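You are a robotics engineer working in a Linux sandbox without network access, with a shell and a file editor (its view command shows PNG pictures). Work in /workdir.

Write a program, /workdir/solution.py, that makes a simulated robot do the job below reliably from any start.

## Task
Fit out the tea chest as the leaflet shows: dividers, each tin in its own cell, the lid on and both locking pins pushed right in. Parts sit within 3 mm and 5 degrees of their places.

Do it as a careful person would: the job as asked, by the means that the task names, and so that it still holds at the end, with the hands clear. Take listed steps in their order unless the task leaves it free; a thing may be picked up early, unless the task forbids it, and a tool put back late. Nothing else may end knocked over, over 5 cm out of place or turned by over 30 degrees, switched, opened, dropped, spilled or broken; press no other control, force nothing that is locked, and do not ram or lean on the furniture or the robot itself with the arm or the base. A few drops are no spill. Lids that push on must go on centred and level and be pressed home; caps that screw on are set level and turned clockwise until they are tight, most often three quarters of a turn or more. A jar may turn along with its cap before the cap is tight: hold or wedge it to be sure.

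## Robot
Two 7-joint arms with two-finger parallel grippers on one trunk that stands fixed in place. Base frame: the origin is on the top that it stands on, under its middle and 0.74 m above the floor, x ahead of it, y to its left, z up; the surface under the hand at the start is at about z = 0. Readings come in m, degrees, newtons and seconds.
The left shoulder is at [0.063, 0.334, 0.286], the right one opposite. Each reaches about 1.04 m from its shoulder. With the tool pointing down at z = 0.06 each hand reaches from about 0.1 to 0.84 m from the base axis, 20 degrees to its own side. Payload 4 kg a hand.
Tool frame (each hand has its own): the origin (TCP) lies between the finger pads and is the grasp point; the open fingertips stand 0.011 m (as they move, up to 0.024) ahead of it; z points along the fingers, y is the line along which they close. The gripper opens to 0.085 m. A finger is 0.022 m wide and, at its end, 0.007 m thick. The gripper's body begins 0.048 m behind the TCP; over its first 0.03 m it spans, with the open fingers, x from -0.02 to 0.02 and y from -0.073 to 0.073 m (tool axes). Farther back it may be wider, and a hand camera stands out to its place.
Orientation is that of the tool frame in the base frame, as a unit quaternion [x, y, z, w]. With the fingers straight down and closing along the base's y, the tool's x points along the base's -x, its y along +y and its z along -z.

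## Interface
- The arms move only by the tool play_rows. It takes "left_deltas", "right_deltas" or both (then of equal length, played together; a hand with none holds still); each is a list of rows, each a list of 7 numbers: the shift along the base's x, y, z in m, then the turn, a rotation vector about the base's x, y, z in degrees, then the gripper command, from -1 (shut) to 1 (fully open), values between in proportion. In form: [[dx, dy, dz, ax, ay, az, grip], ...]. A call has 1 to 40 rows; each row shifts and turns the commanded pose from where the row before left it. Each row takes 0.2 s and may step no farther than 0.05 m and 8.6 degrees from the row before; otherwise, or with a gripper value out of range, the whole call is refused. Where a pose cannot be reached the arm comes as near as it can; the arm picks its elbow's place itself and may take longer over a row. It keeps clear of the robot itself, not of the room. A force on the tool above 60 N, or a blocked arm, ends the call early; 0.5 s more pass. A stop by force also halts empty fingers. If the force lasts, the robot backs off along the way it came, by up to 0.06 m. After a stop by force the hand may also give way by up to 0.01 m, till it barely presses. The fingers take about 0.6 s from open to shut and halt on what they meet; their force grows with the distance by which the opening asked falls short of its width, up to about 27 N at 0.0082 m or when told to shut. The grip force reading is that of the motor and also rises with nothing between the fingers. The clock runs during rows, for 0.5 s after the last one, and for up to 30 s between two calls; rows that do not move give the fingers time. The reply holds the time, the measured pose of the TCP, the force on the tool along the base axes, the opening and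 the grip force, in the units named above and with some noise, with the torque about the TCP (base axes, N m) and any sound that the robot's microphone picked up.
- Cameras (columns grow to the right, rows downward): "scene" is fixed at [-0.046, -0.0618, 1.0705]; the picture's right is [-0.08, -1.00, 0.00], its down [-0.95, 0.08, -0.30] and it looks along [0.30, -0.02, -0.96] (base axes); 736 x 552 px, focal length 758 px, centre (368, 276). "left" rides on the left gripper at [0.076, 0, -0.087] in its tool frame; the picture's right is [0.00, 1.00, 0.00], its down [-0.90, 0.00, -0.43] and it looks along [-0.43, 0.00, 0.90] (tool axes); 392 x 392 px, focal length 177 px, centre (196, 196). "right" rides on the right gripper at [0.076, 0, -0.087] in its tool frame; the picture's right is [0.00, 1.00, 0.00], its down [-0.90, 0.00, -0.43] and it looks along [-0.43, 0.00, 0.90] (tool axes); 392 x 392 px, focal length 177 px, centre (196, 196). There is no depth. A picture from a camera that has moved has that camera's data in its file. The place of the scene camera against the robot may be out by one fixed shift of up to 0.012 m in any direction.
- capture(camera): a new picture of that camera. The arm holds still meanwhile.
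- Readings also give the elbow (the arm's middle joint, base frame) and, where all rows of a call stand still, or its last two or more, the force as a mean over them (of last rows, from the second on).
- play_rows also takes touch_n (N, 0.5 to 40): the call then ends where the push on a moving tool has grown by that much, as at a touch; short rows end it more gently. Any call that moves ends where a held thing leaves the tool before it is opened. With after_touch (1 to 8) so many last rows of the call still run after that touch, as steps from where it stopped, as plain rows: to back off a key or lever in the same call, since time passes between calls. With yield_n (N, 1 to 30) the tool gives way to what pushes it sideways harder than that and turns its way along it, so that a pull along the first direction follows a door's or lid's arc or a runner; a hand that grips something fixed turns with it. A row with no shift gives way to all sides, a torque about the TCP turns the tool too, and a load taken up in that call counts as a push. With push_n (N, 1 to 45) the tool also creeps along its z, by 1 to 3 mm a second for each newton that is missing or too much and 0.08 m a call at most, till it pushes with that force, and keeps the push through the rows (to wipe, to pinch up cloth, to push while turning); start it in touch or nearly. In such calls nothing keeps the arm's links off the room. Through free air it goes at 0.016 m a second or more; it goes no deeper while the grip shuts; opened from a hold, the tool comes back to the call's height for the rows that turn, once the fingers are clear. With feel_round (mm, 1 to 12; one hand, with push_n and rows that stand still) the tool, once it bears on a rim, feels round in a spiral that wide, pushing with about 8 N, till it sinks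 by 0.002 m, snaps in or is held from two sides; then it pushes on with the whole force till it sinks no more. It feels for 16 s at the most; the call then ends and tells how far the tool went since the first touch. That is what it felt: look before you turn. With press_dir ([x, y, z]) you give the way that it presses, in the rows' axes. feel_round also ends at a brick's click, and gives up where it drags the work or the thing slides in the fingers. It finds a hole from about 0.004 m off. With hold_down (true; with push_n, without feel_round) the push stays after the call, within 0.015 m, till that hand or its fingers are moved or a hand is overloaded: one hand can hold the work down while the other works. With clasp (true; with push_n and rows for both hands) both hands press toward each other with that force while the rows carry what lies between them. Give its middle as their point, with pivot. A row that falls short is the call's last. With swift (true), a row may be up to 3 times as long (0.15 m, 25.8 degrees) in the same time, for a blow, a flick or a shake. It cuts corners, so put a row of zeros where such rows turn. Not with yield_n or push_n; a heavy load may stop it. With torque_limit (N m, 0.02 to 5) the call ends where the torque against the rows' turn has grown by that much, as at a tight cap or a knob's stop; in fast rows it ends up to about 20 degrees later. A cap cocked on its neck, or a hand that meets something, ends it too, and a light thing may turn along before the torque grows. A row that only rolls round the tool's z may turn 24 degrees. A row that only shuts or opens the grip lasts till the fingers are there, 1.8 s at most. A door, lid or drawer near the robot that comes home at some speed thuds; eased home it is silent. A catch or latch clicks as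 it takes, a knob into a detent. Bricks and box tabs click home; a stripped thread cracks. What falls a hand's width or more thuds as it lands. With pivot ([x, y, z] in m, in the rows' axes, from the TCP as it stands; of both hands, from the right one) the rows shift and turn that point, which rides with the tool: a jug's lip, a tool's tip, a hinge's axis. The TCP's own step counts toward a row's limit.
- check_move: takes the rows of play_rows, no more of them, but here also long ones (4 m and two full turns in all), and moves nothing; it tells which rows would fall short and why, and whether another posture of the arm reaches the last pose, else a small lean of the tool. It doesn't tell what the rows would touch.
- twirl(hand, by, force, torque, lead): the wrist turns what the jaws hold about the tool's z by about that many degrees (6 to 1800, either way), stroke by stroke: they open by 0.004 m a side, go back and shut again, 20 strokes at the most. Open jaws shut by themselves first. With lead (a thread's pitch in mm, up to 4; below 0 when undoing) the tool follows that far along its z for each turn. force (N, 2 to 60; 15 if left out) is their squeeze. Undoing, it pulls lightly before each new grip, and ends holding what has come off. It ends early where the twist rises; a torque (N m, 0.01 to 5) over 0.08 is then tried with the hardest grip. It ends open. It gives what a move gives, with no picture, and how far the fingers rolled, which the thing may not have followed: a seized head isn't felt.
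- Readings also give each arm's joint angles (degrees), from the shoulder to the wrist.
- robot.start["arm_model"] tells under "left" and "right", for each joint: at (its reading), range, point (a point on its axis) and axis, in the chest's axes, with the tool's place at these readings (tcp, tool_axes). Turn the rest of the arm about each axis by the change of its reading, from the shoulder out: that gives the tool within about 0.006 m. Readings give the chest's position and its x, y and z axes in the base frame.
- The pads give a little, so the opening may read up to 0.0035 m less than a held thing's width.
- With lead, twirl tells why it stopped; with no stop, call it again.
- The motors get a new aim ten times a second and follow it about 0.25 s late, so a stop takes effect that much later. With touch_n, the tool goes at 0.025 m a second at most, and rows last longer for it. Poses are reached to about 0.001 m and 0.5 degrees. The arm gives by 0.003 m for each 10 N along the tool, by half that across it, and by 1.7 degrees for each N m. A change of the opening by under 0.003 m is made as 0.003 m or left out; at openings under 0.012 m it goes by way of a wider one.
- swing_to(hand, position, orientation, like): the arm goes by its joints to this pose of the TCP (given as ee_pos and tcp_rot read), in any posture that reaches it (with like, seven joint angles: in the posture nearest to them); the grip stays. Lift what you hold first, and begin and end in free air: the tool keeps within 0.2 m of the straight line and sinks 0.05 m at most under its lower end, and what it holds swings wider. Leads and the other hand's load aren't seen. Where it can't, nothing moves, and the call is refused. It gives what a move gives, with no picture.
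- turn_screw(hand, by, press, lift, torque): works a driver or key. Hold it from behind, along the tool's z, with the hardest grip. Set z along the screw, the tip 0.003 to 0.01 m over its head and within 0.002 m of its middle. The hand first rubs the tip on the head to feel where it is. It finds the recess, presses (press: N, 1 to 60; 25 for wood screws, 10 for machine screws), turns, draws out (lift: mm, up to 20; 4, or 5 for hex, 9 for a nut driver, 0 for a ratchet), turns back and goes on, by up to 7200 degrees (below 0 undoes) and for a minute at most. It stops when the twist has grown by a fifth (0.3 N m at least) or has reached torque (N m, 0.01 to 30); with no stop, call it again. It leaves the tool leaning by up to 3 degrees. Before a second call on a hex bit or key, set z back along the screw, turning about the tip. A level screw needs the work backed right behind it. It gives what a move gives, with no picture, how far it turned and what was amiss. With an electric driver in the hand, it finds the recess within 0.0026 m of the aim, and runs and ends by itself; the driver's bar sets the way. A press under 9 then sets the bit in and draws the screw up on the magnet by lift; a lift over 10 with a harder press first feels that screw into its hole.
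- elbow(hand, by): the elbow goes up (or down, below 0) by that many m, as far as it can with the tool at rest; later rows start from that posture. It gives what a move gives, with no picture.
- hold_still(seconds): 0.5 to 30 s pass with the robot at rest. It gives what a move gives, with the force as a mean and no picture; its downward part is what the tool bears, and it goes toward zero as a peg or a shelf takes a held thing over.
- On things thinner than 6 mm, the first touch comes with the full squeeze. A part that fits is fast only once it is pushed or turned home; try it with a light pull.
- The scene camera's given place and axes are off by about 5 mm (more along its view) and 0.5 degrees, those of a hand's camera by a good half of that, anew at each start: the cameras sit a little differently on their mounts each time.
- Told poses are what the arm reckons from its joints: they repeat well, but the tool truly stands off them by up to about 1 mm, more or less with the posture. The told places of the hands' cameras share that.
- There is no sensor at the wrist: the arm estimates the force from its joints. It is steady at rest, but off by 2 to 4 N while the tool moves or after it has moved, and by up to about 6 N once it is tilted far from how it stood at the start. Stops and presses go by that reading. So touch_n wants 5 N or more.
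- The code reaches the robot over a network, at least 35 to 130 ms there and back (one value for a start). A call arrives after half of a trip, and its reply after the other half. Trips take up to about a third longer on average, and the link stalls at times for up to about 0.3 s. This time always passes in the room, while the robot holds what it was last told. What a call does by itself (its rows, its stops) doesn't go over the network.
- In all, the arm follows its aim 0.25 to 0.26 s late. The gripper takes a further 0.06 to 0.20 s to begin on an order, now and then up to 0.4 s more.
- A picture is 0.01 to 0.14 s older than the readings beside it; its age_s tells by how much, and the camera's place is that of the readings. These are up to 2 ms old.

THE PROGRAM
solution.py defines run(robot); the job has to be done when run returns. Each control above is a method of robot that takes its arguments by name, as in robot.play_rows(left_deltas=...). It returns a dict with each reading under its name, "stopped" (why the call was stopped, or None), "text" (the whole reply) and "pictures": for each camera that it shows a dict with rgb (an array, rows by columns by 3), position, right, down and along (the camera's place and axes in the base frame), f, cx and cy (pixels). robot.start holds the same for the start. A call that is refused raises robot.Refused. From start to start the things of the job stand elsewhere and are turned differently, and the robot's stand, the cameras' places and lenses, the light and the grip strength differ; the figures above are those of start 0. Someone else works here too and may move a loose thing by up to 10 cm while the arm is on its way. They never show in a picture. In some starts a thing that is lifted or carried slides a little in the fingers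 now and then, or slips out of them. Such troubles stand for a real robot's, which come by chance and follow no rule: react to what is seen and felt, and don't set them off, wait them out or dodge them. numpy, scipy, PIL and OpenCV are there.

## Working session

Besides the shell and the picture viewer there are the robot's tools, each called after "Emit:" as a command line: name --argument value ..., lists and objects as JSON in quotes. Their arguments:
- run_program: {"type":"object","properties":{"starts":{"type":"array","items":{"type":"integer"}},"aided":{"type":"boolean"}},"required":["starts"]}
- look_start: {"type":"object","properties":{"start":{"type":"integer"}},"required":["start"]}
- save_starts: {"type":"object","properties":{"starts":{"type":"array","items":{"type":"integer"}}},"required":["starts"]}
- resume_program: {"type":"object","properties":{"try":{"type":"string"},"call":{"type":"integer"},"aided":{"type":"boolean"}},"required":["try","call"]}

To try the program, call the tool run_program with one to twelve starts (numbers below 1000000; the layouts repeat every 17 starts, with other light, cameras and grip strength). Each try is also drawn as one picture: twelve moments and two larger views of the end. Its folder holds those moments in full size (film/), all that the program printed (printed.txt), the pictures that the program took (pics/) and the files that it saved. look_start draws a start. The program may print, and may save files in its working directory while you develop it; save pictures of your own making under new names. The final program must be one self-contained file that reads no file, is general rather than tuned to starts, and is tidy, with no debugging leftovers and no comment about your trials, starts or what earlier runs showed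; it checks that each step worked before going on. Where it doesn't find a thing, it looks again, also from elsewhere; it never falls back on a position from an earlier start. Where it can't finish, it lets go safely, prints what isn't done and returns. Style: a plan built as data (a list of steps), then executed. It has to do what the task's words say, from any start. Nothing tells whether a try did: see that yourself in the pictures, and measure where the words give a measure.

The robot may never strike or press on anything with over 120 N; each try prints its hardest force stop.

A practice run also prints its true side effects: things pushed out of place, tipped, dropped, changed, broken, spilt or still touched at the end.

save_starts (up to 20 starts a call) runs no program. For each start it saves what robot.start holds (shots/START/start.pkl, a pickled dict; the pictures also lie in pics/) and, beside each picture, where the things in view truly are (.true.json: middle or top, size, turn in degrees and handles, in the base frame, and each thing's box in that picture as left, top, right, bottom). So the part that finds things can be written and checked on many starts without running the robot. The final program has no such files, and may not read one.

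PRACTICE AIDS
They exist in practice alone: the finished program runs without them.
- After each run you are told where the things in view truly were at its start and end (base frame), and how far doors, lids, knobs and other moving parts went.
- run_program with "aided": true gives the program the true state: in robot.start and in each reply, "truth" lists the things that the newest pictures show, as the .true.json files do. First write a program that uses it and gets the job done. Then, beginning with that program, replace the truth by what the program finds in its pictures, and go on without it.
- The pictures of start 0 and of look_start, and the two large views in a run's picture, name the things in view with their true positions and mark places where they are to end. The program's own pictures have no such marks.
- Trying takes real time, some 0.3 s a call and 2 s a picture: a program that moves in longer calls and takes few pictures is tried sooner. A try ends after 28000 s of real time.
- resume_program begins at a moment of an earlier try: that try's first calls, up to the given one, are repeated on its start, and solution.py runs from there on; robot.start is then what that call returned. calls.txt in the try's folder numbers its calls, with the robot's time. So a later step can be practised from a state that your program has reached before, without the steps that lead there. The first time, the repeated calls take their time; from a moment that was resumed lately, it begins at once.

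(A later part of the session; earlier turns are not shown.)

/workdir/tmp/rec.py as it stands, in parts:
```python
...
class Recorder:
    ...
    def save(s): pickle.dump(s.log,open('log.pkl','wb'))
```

View /workdir/tmp/a.png

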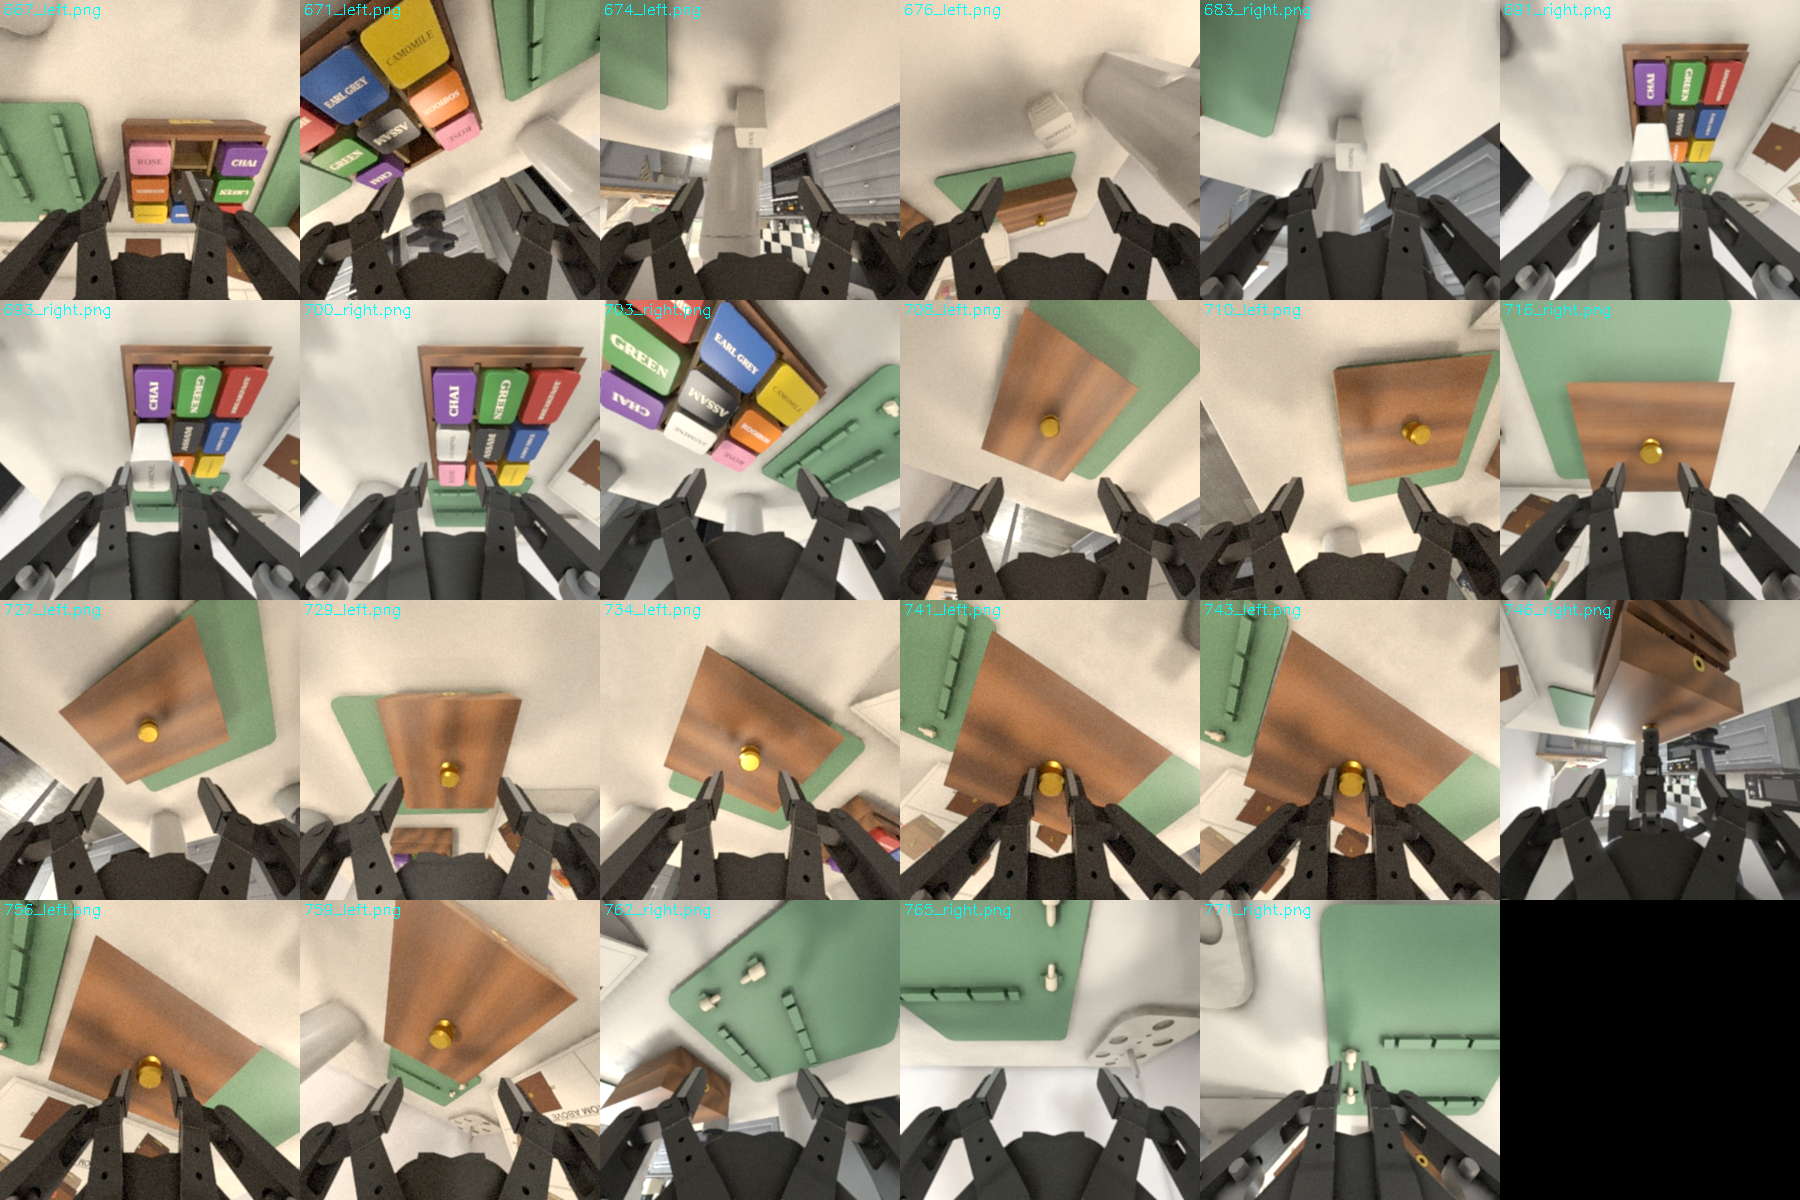

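Emit:
run_program --starts '[137,138,139,140,141,142,143,144]'

```text
start 137: the program ran to its end; ended at 1461 s after 712 calls; force stops 0; side effects: none; picture: runs/026_start137/film.png
truly, at the start (base frame, m): long divider middle [0.235, -0.213, 0.029], turned -87.0 degrees; short divider middle [0.325, -0.209, 0.029], turned -87.0 degrees; long divider middle [0.28, -0.211, 0.029], turned -87.0 degrees; short divider middle [0.37, -0.207, 0.029], turned -87.0 degrees; red tea tin middle [0.452, -0.373, 0.041], turned -111.0 degrees; blue tea tin middle [0.321, 0.226, 0.041], turned -86.0 degrees; yellow tea tin middle [0.332, -0.352, 0.041], turned -87.0 degrees; green tea tin middle [0.204, 0.25, 0.037], turned 21.0 degrees; orange tea tin middle [0.249, 0.327, 0.041], turned -86.0 degrees; purple tea tin middle [0.459, 0.211, 0.041], turned 12.0 degrees; white tea tin middle [0.163, 0.35, 0.032], turned 152.0 degrees; pink tea tin middle [0.397, 0.185, 0.037], turned -58.0 degrees; chest lid middle [0.382, 0.375, 0.044], turned -86.0 degrees; locking pin middle [0.423, -0.172, 0.019], turned 93.0 degrees; locking pin middle [0.426, -0.23, 0.019], turned -87.0 degrees; cruet stand middle [0.618, -0.425, 0.043], turned -105.0 degrees
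truly, at the end (base frame, m): chest lid middle [0.335, 0.026, 0.075], turned -90.0 degrees; locking pin middle [0.335, -0.069, 0.048], turned -90.0 degrees; locking pin middle [0.335, 0.121, 0.048], turned 90.0 degrees
green tin: it slipped out of the fingers
white tin: it slipped out of the fingers
The tea chest is fitted out.

start 138: the program ran to its end; ended at 1560 s after 732 calls; force stops 0; side effects: none; picture: runs/026_start138/film.png
truly, at the start (base frame, m): long divider middle [0.267, -0.138, 0.029], turned -98.0 degrees; short divider middle [0.357, -0.151, 0.029], turned -98.0 degrees; long divider middle [0.312, -0.145, 0.029], turned -98.0 degrees; short divider middle [0.401, -0.157, 0.029], turned -98.0 degrees; red tea tin middle [0.494, -0.37, 0.019], turned 84.0 degrees; blue tea tin middle [0.318, 0.287, 0.041], turned -12.0 degrees; yellow tea tin middle [0.356, -0.347, 0.038], turned 131.0 degrees; green tea tin middle [0.158, 0.295, 0.032], turned 44.0 degrees; black tea tin middle [0.194, -0.265, 0.036], turned -147.0 degrees; orange tea tin middle [0.259, 0.401, 0.041], turned -2.0 degrees; purple tea tin middle [0.468, 0.282, 0.041], turned -88.0 degrees; white tea tin middle [0.255, 0.498, 0.041], turned 84.0 degrees; pink tea tin middle [0.403, 0.28, 0.041], turned -88.0 degrees; chest lid middle [0.423, 0.46, 0.044], turned -70.0 degrees; locking pin middle [0.46, -0.133, 0.019], turned 82.0 degrees; locking pin middle [0.452, -0.19, 0.019], turned -98.0 degrees
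truly, at the end (base frame, m): chest lid middle [0.334, 0.076, 0.075], turned -90.0 degrees; locking pin middle [0.334, -0.02, 0.048], turned -90.0 degrees; locking pin middle [0.334, 0.171, 0.048], turned 90.0 degrees
white tin: it slipped out of the fingers
The tea chest is fitted out.

start 139: the program ran to its end; ended at 1441 s after 682 calls; force stops 0; side effects: none; picture: runs/026_start139/film.png
truly, at the start (base frame, m): long divider middle [0.27, -0.424, 0.029], turned -91.0 degrees; short divider middle [0.36, -0.427, 0.029], turned -91.0 degrees; long divider middle [0.315, -0.426, 0.029], turned -91.0 degrees; short divider middle [0.405, -0.428, 0.029], turned -91.0 degrees; red tea tin middle [0.436, -0.571, 0.041], turned -91.0 degrees; blue tea tin middle [0.324, 0.005, 0.041], turned -90.0 degrees; yellow tea tin middle [0.338, -0.592, 0.041], turned -73.0 degrees; green tea tin middle [0.231, 0.042, 0.041], turned -90.0 degrees; black tea tin middle [0.059, -0.512, 0.032], turned -38.0 degrees; orange tea tin middle [0.09, 0.02, 0.032], turned 120.0 degrees; purple tea tin middle [0.476, 0.005, 0.041], turned -94.0 degrees; white tea tin middle [0.166, 0.174, 0.019], turned -76.0 degrees; pink tea tin middle [0.389, 0.005, 0.041], turned -90.0 degrees; chest lid middle [0.394, 0.15, 0.044], turned -90.0 degrees; locking pin middle [0.46, -0.397, 0.019], turned 89.0 degrees; locking pin middle [0.459, -0.455, 0.019], turned -91.0 degrees
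truly, at the end (base frame, m): chest lid middle [0.334, -0.174, 0.075], turned 90.0 degrees; locking pin middle [0.334, -0.078, 0.048], turned 90.0 degrees
green tin: it slipped out of the fingers
green tin: it slipped out of the fingers
pink tin: it slipped out of the fingers
The tea chest is fitted out.

start 140: the program ran to its end; ended at 1329 s after 666 calls; force stops 0; side effects: none; picture: runs/026_start140/film.png
truly, at the start (base frame, m): long divider middle [0.186, -0.259, 0.029], turned -87.0 degrees; short divider middle [0.276, -0.255, 0.029], turned -87.0 degrees; long divider middle [0.231, -0.257, 0.029], turned -87.0 degrees; short divider middle [0.321, -0.253, 0.029], turned -87.0 degrees; red tea tin middle [0.389, -0.398, 0.041], turned -60.0 degrees; blue tea tin middle [0.259, 0.158, 0.041], turned 28.0 degrees; yellow tea tin middle [0.283, -0.397, 0.041], turned -87.0 degrees; green tea tin middle [0.083, 0.163, 0.032], turned -160.0 degrees; purple tea tin middle [0.417, 0.13, 0.041], turned -146.0 degrees; white tea tin middle [0.046, 0.232, 0.032], turned -71.0 degrees; pink tea tin middle [0.339, 0.155, 0.041], turned -90.0 degrees; chest lid middle [0.344, 0.3, 0.044], turned -90.0 degrees; locking pin middle [0.374, -0.218, 0.019], turned 93.0 degrees; locking pin middle [0.377, -0.276, 0.019], turned -87.0 degrees; leaflet middle [0.576, -0.059, 0.133], turned -89.0 degrees; cruet stand middle [0.547, -0.479, 0.043], turned -95.0 degrees
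truly, at the end (base frame, m): chest lid middle [0.284, -0.025, 0.075], turned -90.0 degrees; locking pin middle [0.284, 0.071, 0.048], turned 90.0 degrees
The tea chest is fitted out.

start 141: the program ran to its end; ended at 1465 s after 704 calls; force stops 0; side effects: none; picture: runs/026_start141/film.png
truly, at the start (base frame, m): long divider middle [0.251, -0.105, 0.029], turned -88.0 degrees; short divider middle [0.341, -0.102, 0.029], turned -88.0 degrees; long divider middle [0.296, -0.104, 0.029], turned -88.0 degrees; short divider middle [0.386, -0.1, 0.029], turned -88.0 degrees; red tea tin middle [0.441, -0.187, 0.041], turned 32.0 degrees; blue tea tin middle [0.332, 0.326, 0.041], turned -91.0 degrees; yellow tea tin middle [0.332, -0.227, 0.041], turned 143.0 degrees; green tea tin middle [0.267, 0.346, 0.041], turned -91.0 degrees; black tea tin middle [0.239, -0.247, 0.041], turned -53.0 degrees; orange tea tin middle [0.159, 0.334, 0.032], turned 20.0 degrees; purple tea tin middle [0.464, 0.282, 0.038], turned 117.0 degrees; white tea tin middle [0.094, 0.473, 0.032], turned 101.0 degrees; pink tea tin middle [0.397, 0.325, 0.041], turned -91.0 degrees; chest lid middle [0.403, 0.47, 0.044], turned -91.0 degrees; locking pin middle [0.44, -0.066, 0.019], turned 92.0 degrees; locking pin middle [0.442, -0.124, 0.019], turned -88.0 degrees
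truly, at the end (base frame, m): chest lid middle [0.333, 0.126, 0.075], turned -90.0 degrees; locking pin middle [0.334, 0.03, 0.048], turned -90.0 degrees; locking pin middle [0.333, 0.221, 0.048], turned 90.0 degrees
white tin: it is no longer where it was
The tea chest is fitted out.

start 142: the program ran to its end; ended at 1525 s after 741 calls; force stops 0; side effects: none; picture: runs/026_start142/film.png
truly, at the start (base frame, m): long divider middle [0.236, -0.125, 0.029], turned -86.0 degrees; short divider middle [0.325, -0.119, 0.029], turned -86.0 degrees; long divider middle [0.281, -0.122, 0.029], turned -86.0 degrees; short divider middle [0.37, -0.117, 0.029], turned -86.0 degrees; red tea tin middle [0.464, -0.31, 0.037], turned -74.0 degrees; blue tea tin middle [0.294, 0.308, 0.041], turned -171.0 degrees; yellow tea tin middle [0.334, -0.262, 0.041], turned -86.0 degrees; green tea tin middle [0.167, 0.291, 0.019], turned 109.0 degrees; black tea tin middle [0.232, -0.262, 0.041], turned 114.0 degrees; orange tea tin middle [0.21, 0.407, 0.038], turned 25.0 degrees; purple tea tin middle [0.461, 0.286, 0.041], turned 31.0 degrees; white tea tin middle [0.24, 0.594, 0.032], turned 59.0 degrees; pink tea tin middle [0.389, 0.305, 0.041], turned -90.0 degrees; chest lid middle [0.397, 0.537, 0.044], turned -96.0 degrees; locking pin middle [0.423, -0.081, 0.019], turned 94.0 degrees; locking pin middle [0.427, -0.139, 0.019], turned -86.0 degrees
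truly, at the end (base frame, m): chest lid middle [0.333, 0.125, 0.075], turned -90.0 degrees; locking pin middle [0.333, 0.03, 0.048], turned -90.0 degrees; locking pin middle [0.334, 0.221, 0.048], turned 90.0 degrees
front long divider: it slipped out of the fingers
blue tin: it slipped out of the fingers
The tea chest is fitted out.

start 143: the program ran to its end; ended at 1244 s after 623 calls; force stops 0; side effects: none; picture: runs/026_start143/film.png
truly, at the start (base frame, m): long divider middle [0.248, -0.104, 0.029], turned -94.0 degrees; short divider middle [0.338, -0.11, 0.029], turned -94.0 degrees; long divider middle [0.293, -0.107, 0.029], turned -94.0 degrees; short divider middle [0.383, -0.113, 0.029], turned -94.0 degrees; red tea tin middle [0.469, -0.309, 0.037], turned -29.0 degrees; blue tea tin middle [0.289, 0.296, 0.041], turned -94.0 degrees; yellow tea tin middle [0.304, -0.268, 0.041], turned -15.0 degrees; green tea tin middle [0.23, 0.329, 0.041], turned -102.0 degrees; black tea tin middle [0.248, -0.247, 0.041], turned -94.0 degrees; orange tea tin middle [0.172, 0.426, 0.032], turned 38.0 degrees; purple tea tin middle [0.468, 0.292, 0.041], turned -155.0 degrees; white tea tin middle [0.17, 0.497, 0.032], turned -174.0 degrees; pink tea tin middle [0.361, 0.296, 0.041], turned -66.0 degrees; chest lid middle [0.419, 0.47, 0.044], turned 125.0 degrees; locking pin middle [0.44, -0.086, 0.019], turned 86.0 degrees; locking pin middle [0.436, -0.143, 0.019], turned -94.0 degrees
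truly, at the end (base frame, m): chest lid middle [0.334, 0.126, 0.075], turned 90.0 degrees; locking pin middle [0.335, 0.031, 0.048], turned -90.0 degrees
The tea chest is fitted out.

start 144: the program ran to its end; ended at 1770 s after 863 calls; force stops 0; side effects: none; picture: runs/026_start144/film.png
truly, at the start (base frame, m): long divider middle [0.163, -0.311, 0.029], turned -92.0 degrees; short divider middle [0.253, -0.314, 0.029], turned -92.0 degrees; long divider middle [0.208, -0.312, 0.029], turned -92.0 degrees; short divider middle [0.298, -0.315, 0.029], turned -92.0 degrees; red tea tin middle [0.363, -0.399, 0.041], turned 33.0 degrees; blue tea tin middle [0.224, 0.105, 0.041], turned -90.0 degrees; yellow tea tin middle [0.22, -0.491, 0.041], turned -88.0 degrees; green tea tin middle [0.146, 0.126, 0.041], turned -169.0 degrees; orange tea tin middle [0.068, 0.221, 0.019], turned -80.0 degrees; purple tea tin middle [0.405, 0.112, 0.034], turned -70.0 degrees; white tea tin middle [0.001, 0.211, 0.032], turned -22.0 degrees; pink tea tin middle [0.294, 0.047, 0.035], turned 179.0 degrees; chest lid middle [0.294, 0.25, 0.044], turned -90.0 degrees; locking pin middle [0.354, -0.285, 0.019], turned 88.0 degrees; locking pin middle [0.352, -0.343, 0.019], turned -92.0 degrees; leaflet middle [0.519, -0.075, 0.133], turned -90.0 degrees
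truly, at the end (base frame, m): chest lid middle [0.234, -0.073, 0.075], turned -90.0 degrees; locking pin middle [0.235, 0.022, 0.048], turned 90.0 degrees
orange tin: it is no longer where it was
black tin: it slipped out of the fingers
black tin: it slipped out of the fingers
The tea chest is fitted out.
```

```bash
cd /workdir && python3 tmp/verify.py 026_start137:0.335:0.026 026_start138:0.334:0.076 026_start139:0.334:-0.174 026_start140:0.284:-0.025 026_start141:0.333:0.126 026_start142:0.333:0.125 026_start143:0.334:0.126 026_start144:0.234:-0.073 && ls -la tmp/a.png
```

```text
-rw-r--r-- 1 agent agent 1562914 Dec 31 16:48 tmp/a.png
```

View /workdir/tmp/a.png

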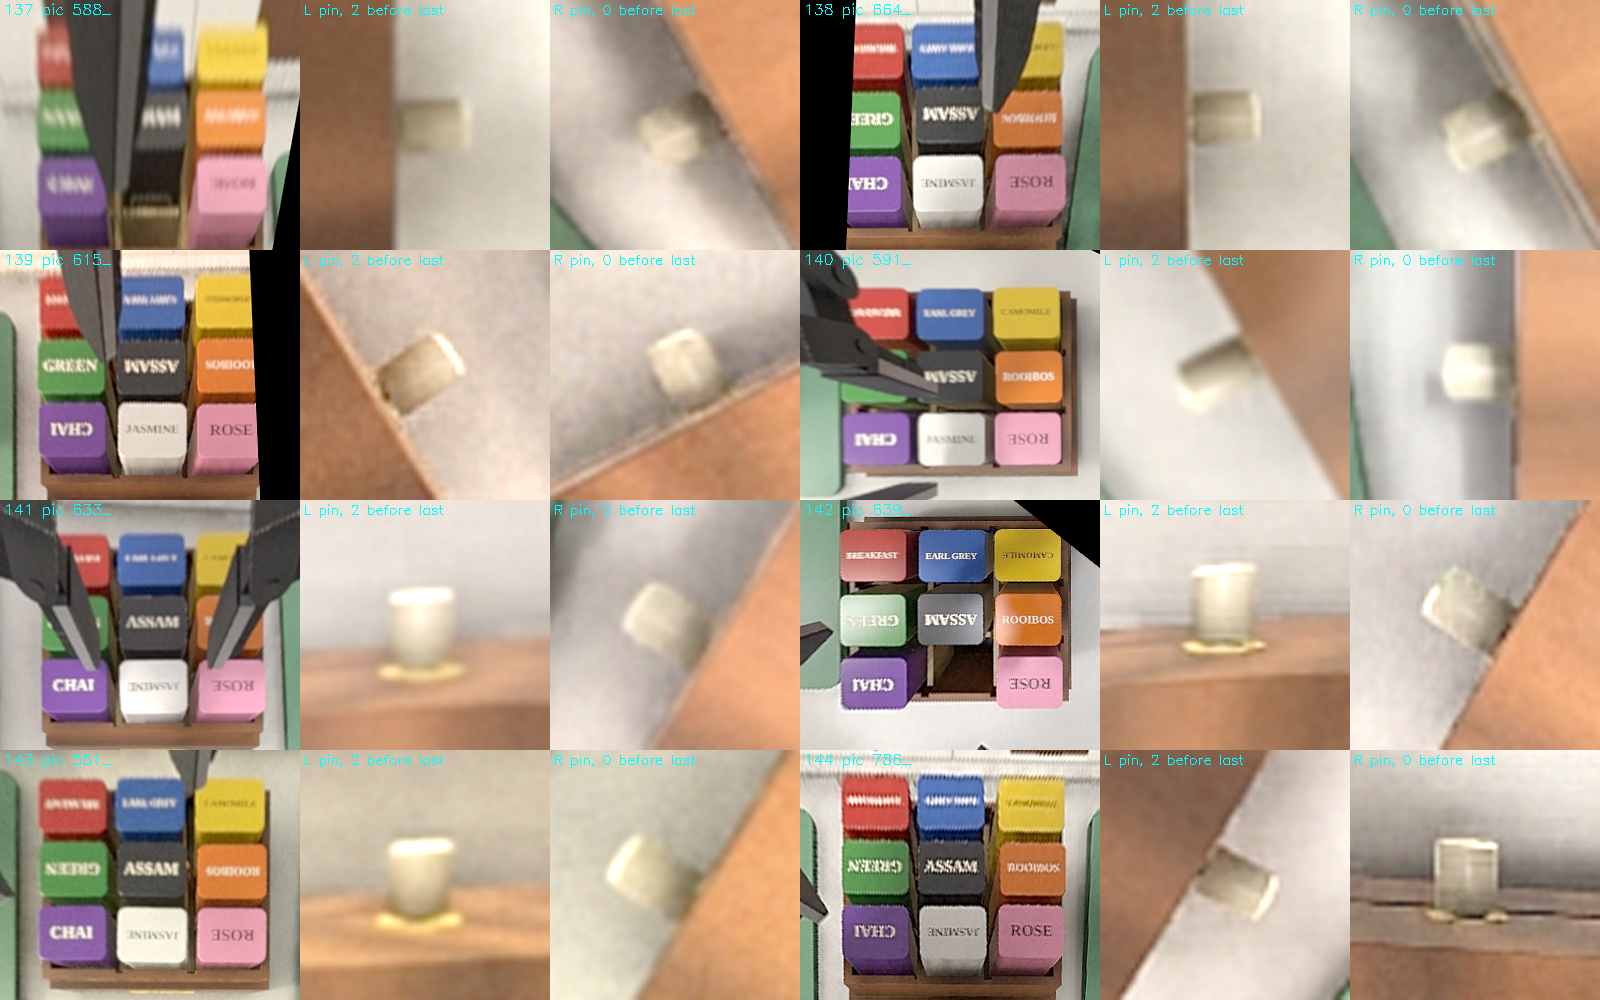

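```bash
cd /workdir && python3 - <<'E'
import glob,numpy as np,cv2
from PIL import Image
T=[]
for run,a,b in (('026_start137',589,650),('026_start142',640,690)):
    F=sorted(glob.glob(f'runs/{run}/pics/*.png'),key=lambda f:int(f.split('/')[-1].split('_')[0]))
    F=[f for f in F if a<=int(f.split('/')[-1].split('_')[0])<=b and 'scene' not in f][:12]
    for f in F:
        im=np.array(Image.open(f).convert('RGB')); im=np.clip((im/np.percentile(im,98))**.7*245,0,255).astype(np.uint8); im=cv2.resize(im,(300,300)); cv2.putText(im,run[-3:]+' '+f.split('/')[-1],(3,14),0,.5,(0,255,255)); T.append(im)
    while len(T)%6: T.append(T[0]*0)
Image.fromarray(np.vstack([np.hstack(T[i:i+6]) for i in range(0,len(T),6)])).save('tmp/a.png')
E
```

```text
(no output)
```

View /workdir/tmp/a.png

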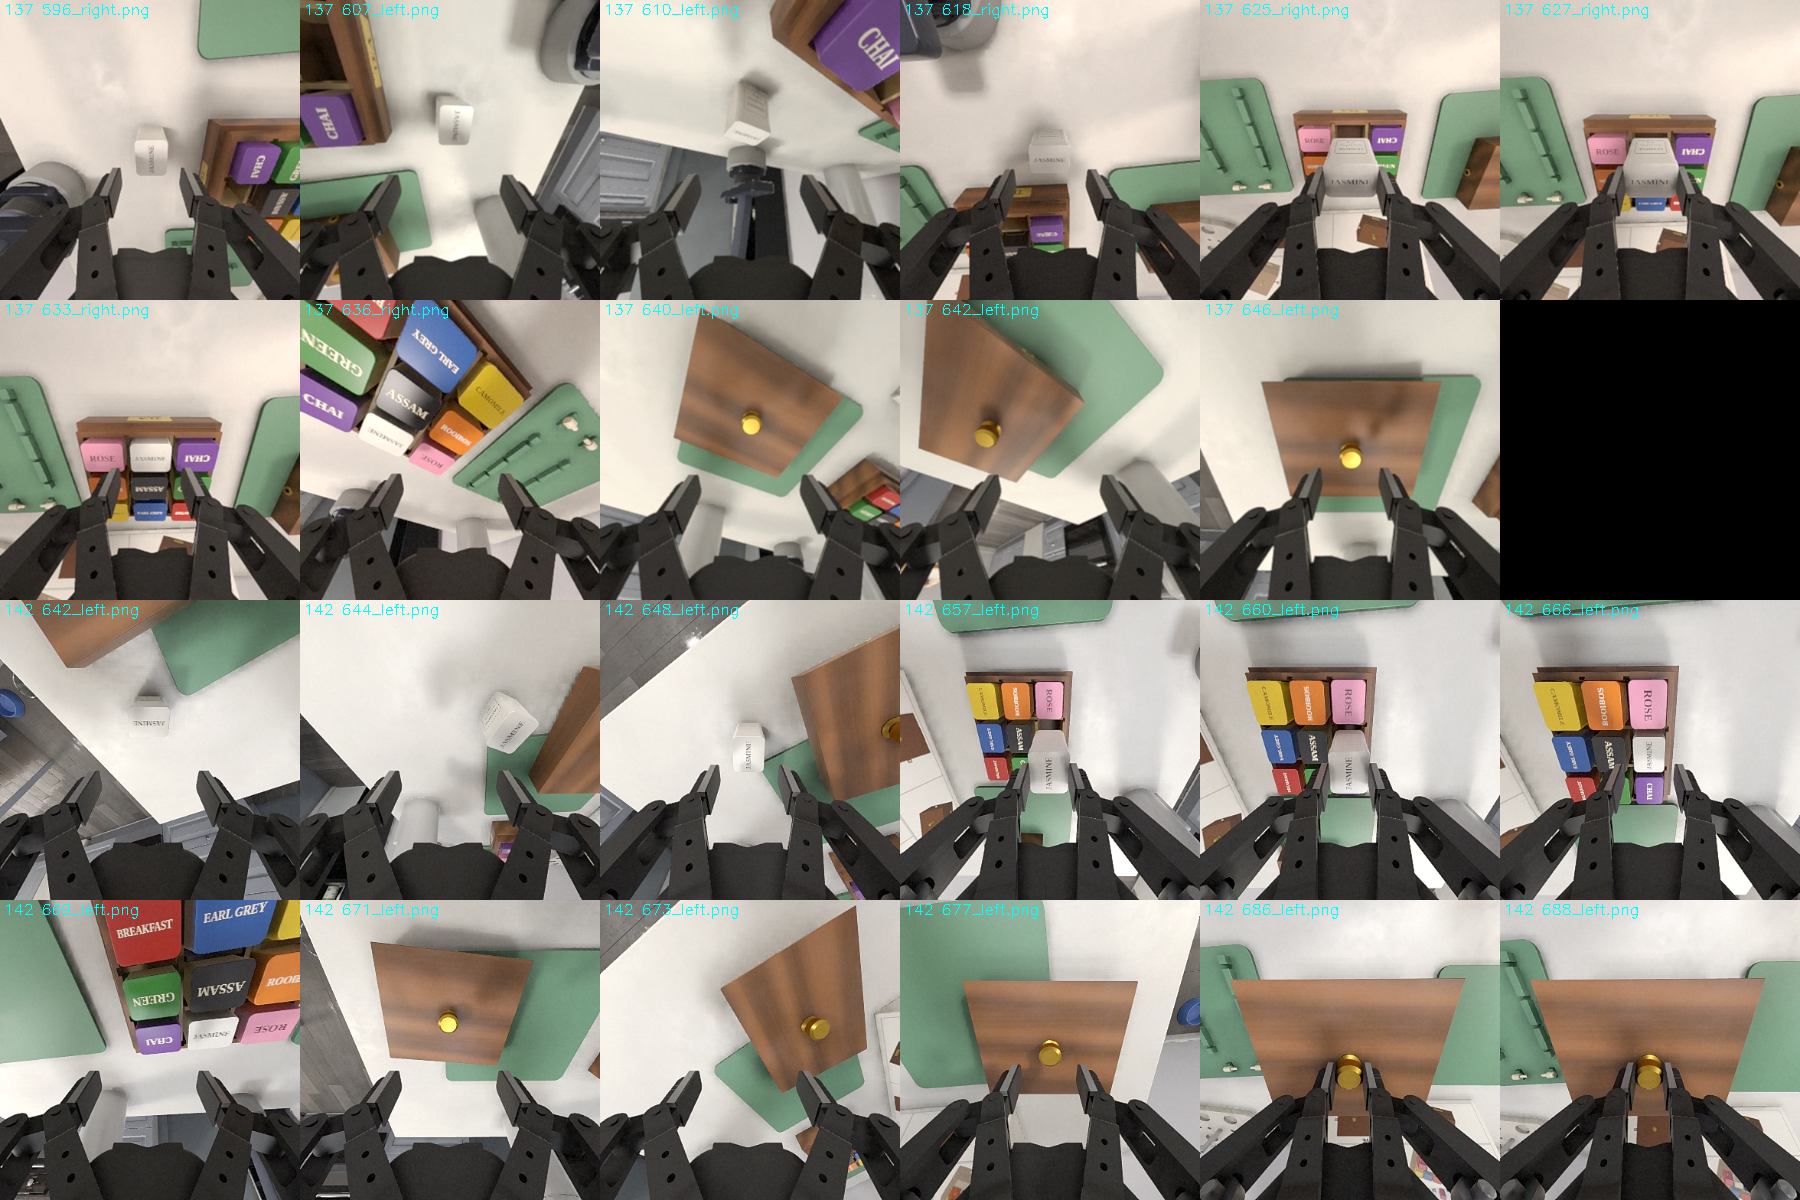

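View /workdir/runs/026_start139/film.png

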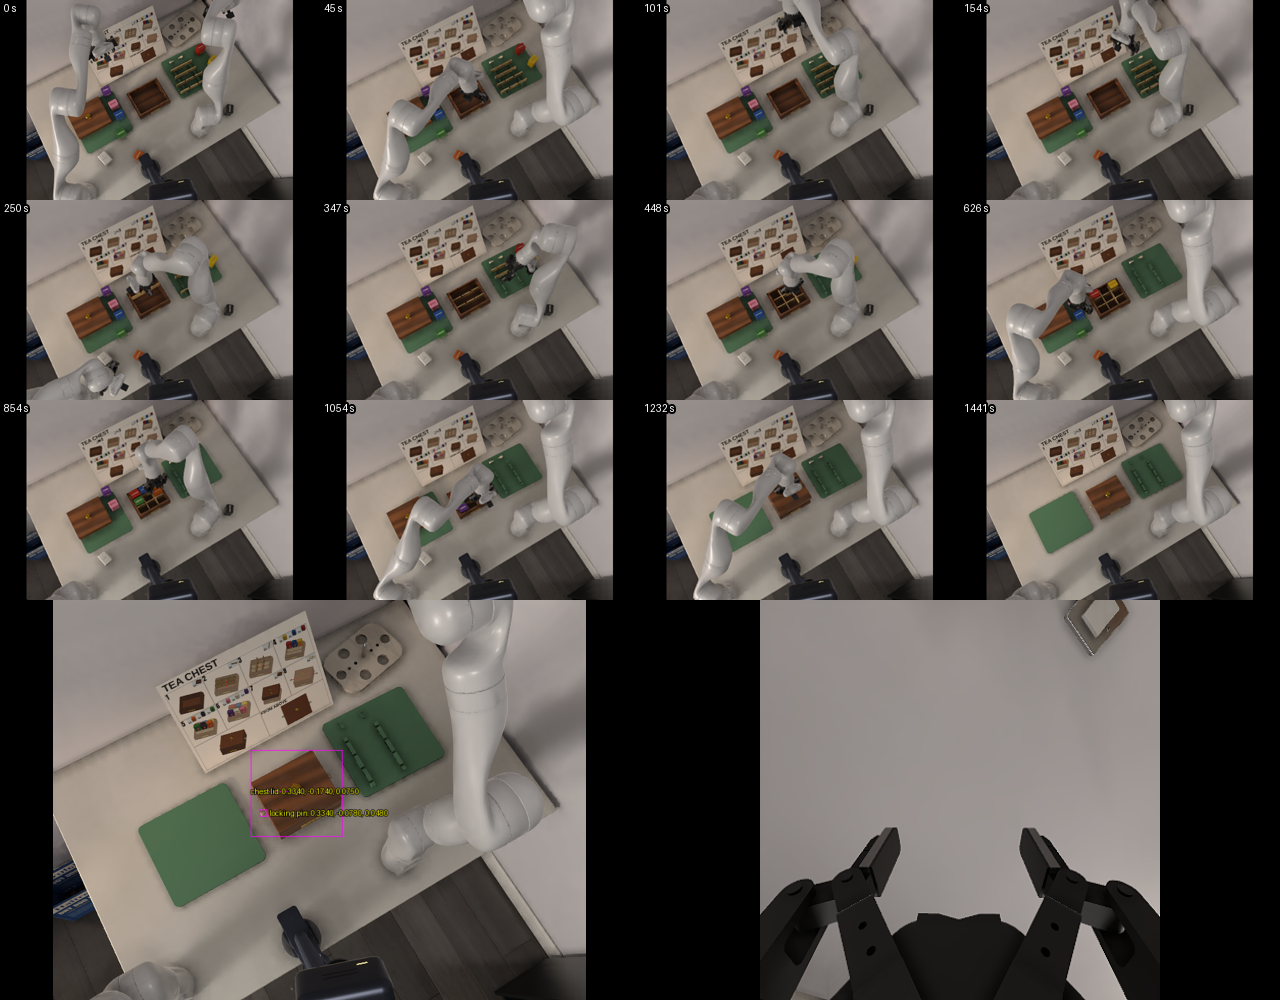

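```bash
cd /workdir && cat tmp/ev.py | head -40; ls runs | cut -d_ -f1 | uniq -c | tr '\n' ' '; echo; timeout 500 python3 tmp/ev.py $(ls runs | grep -E '^(019|023)_') 2>&1 | cut -c1-260 | tail -70
```

```text
# ev.py RUN... : last true pose of every part, relative to the lid's last pose (aided runs)
from off import *
for run in sys.argv[1:]:
    R=Run(run); last={}
    lid=None
    for n,e in enumerate(R.L):
        for t in e[2].get('truth',[]):
            if t['name']=='chest lid': lid=t
    C=np.array(lid['centre'])*(1,1,0); yaw=(lid['yaw']+180)%180-90; Ci=inv(pose(C,turn(EZ,yaw)))
    out=[]; worst=0
    for st in PLAN:
        want=apply(st.place,np.array([0,0,.035]) if st.name=='lid' else np.array([.0015,0,0]) if st.name.endswith(' pin') else np.zeros(3)); got=None
        for n,e in enumerate(R.L):
            if e[0]!='capture': continue
            for t in e[2].get('truth',[]):
                if t['name']==key_of(st.name) and np.linalg.norm(apply(Ci,np.array(t['centre']))-want)<.015: got=t
        if got is None: out.append(st.name+' MISSING'); continue
        d=(apply(Ci,np.array(got['centre']))-want)*1000; dy=(got['yaw']-yaw+45)%90-45
        bad=np.linalg.norm(d)>2.2 or abs(dy)>3 or (got.get('tilt',0)>3 and 'pin' not in st.name.split())
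        if bad or st.name.endswith(' pin'): out.append(f"{st.name} {np.round(d,1).tolist()} y{dy:.0f} t{got.get('tilt')}"+('!' if bad else ''))
    print(run,' | '.join(out))
      1 002       1 003       1 004       8 005       1 006       1 007       1 008       1 009       3 010       2 011       1 012       8 013       8 014       8 015       1 016       8 017       8 018       8 019       8 020       8 021       2 022       8 023       1 024       8 025       8 026 
019_start17 left pin [1.0, 0.0, -0.6] y0 t7 | right pin [1.0, 0.0, -0.6] y0 t7
019_start30 left pin [-1.0, 1.0, -0.6] y0 t7 | right pin [-1.0, 0.0, -0.6] y0 t7
019_start37 left pin [-0.0, 1.0, -0.6] y0 t7 | right pin [-0.0, -0.0, -0.6] y0 t7
019_start40 left pin [-0.0, 0.0, -0.6] y0 t7 | right pin [-0.0, 0.0, -0.6] y0 t7
019_start56 left pin [-0.0, 0.0, -0.6] y0 t7 | right pin [-1.0, 0.0, -0.6] y0 t7
019_start61 left pin [-0.0, 0.0, -0.6] y0 t7 | right pin [-0.0, 0.0, -0.6] y0 t7
019_start62 black tin [1.0, -2.0, 0.5] y0 t0! | left pin [-0.0, 0.0, -0.6] y0 t7 | right pin [-0.0, -1.0, -0.6] y0 t7
019_start66 purple tin [2.0, -1.0, 0.5] y0 t0! | left pin [1.0, 1.0, -0.6] y0 t7 | right pin [-1.0, 0.0, -0.6] y0 t7
023_start121 yellow tin [-2.0, 1.0, 0.5] y0 t0! | left pin [-0.0, 0.0, -0.6] y0 t7 | right pin [-1.0, -1.0, -0.6] y-1 t31
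023_start122 yellow tin [-1.0, 2.0, 0.5] y0 t0! | black tin [-1.0, -2.0, 0.5] y1 t0! | left pin [-0.0, 1.0, -0.6] y0 t31 | right pin [-0.0, -0.0, -0.6] y0 t31
023_start123 orange tin [-2.0, -1.0, 0.5] y0 t0! | purple tin [-1.0, -2.0, 0.5] y0 t0! | left pin [-1.0, 0.0, -0.6] y0 t7 | right pin [-1.0, -1.0, -0.6] y0 t149
023_start124 red tin [-2.0, -2.0, 0.5] y0 t0! | left pin [-1.0, 0.0, -0.6] y0 t7 | right pin [-0.0, -1.0, -0.6] y0 t7
023_start125 green tin [-2.0, -1.0, 0.5] y0 t0! | left pin [-0.0, 0.0, -0.6] y-1 t90 | right pin [-1.0, -1.0, -0.6] y0 t173
023_start126 black tin [1.0, -2.0, 0.5] y1 t0! | left pin [-0.7, 1.0, -0.6] y0 t7 | right pin [0.7, -0.0, -0.6] y0 t90
023_start127 back long divider MISSING | front long divider MISSING | left short divider MISSING | right short divider MISSING | red tin MISSING | yellow tin MISSING | blue tin MISSING | green tin MISSING | orange tin MISSING | black tin MISSING | purple tin M
023_start128 green tin [3.0, 0.0, 0.5] y-1 t0! | white tin [2.0, -2.0, 0.5] y0 t0! | left pin [-0.0, 0.0, -0.6] y1 t173 | right pin [-0.0, -1.0, -0.6] y-1 t7
```

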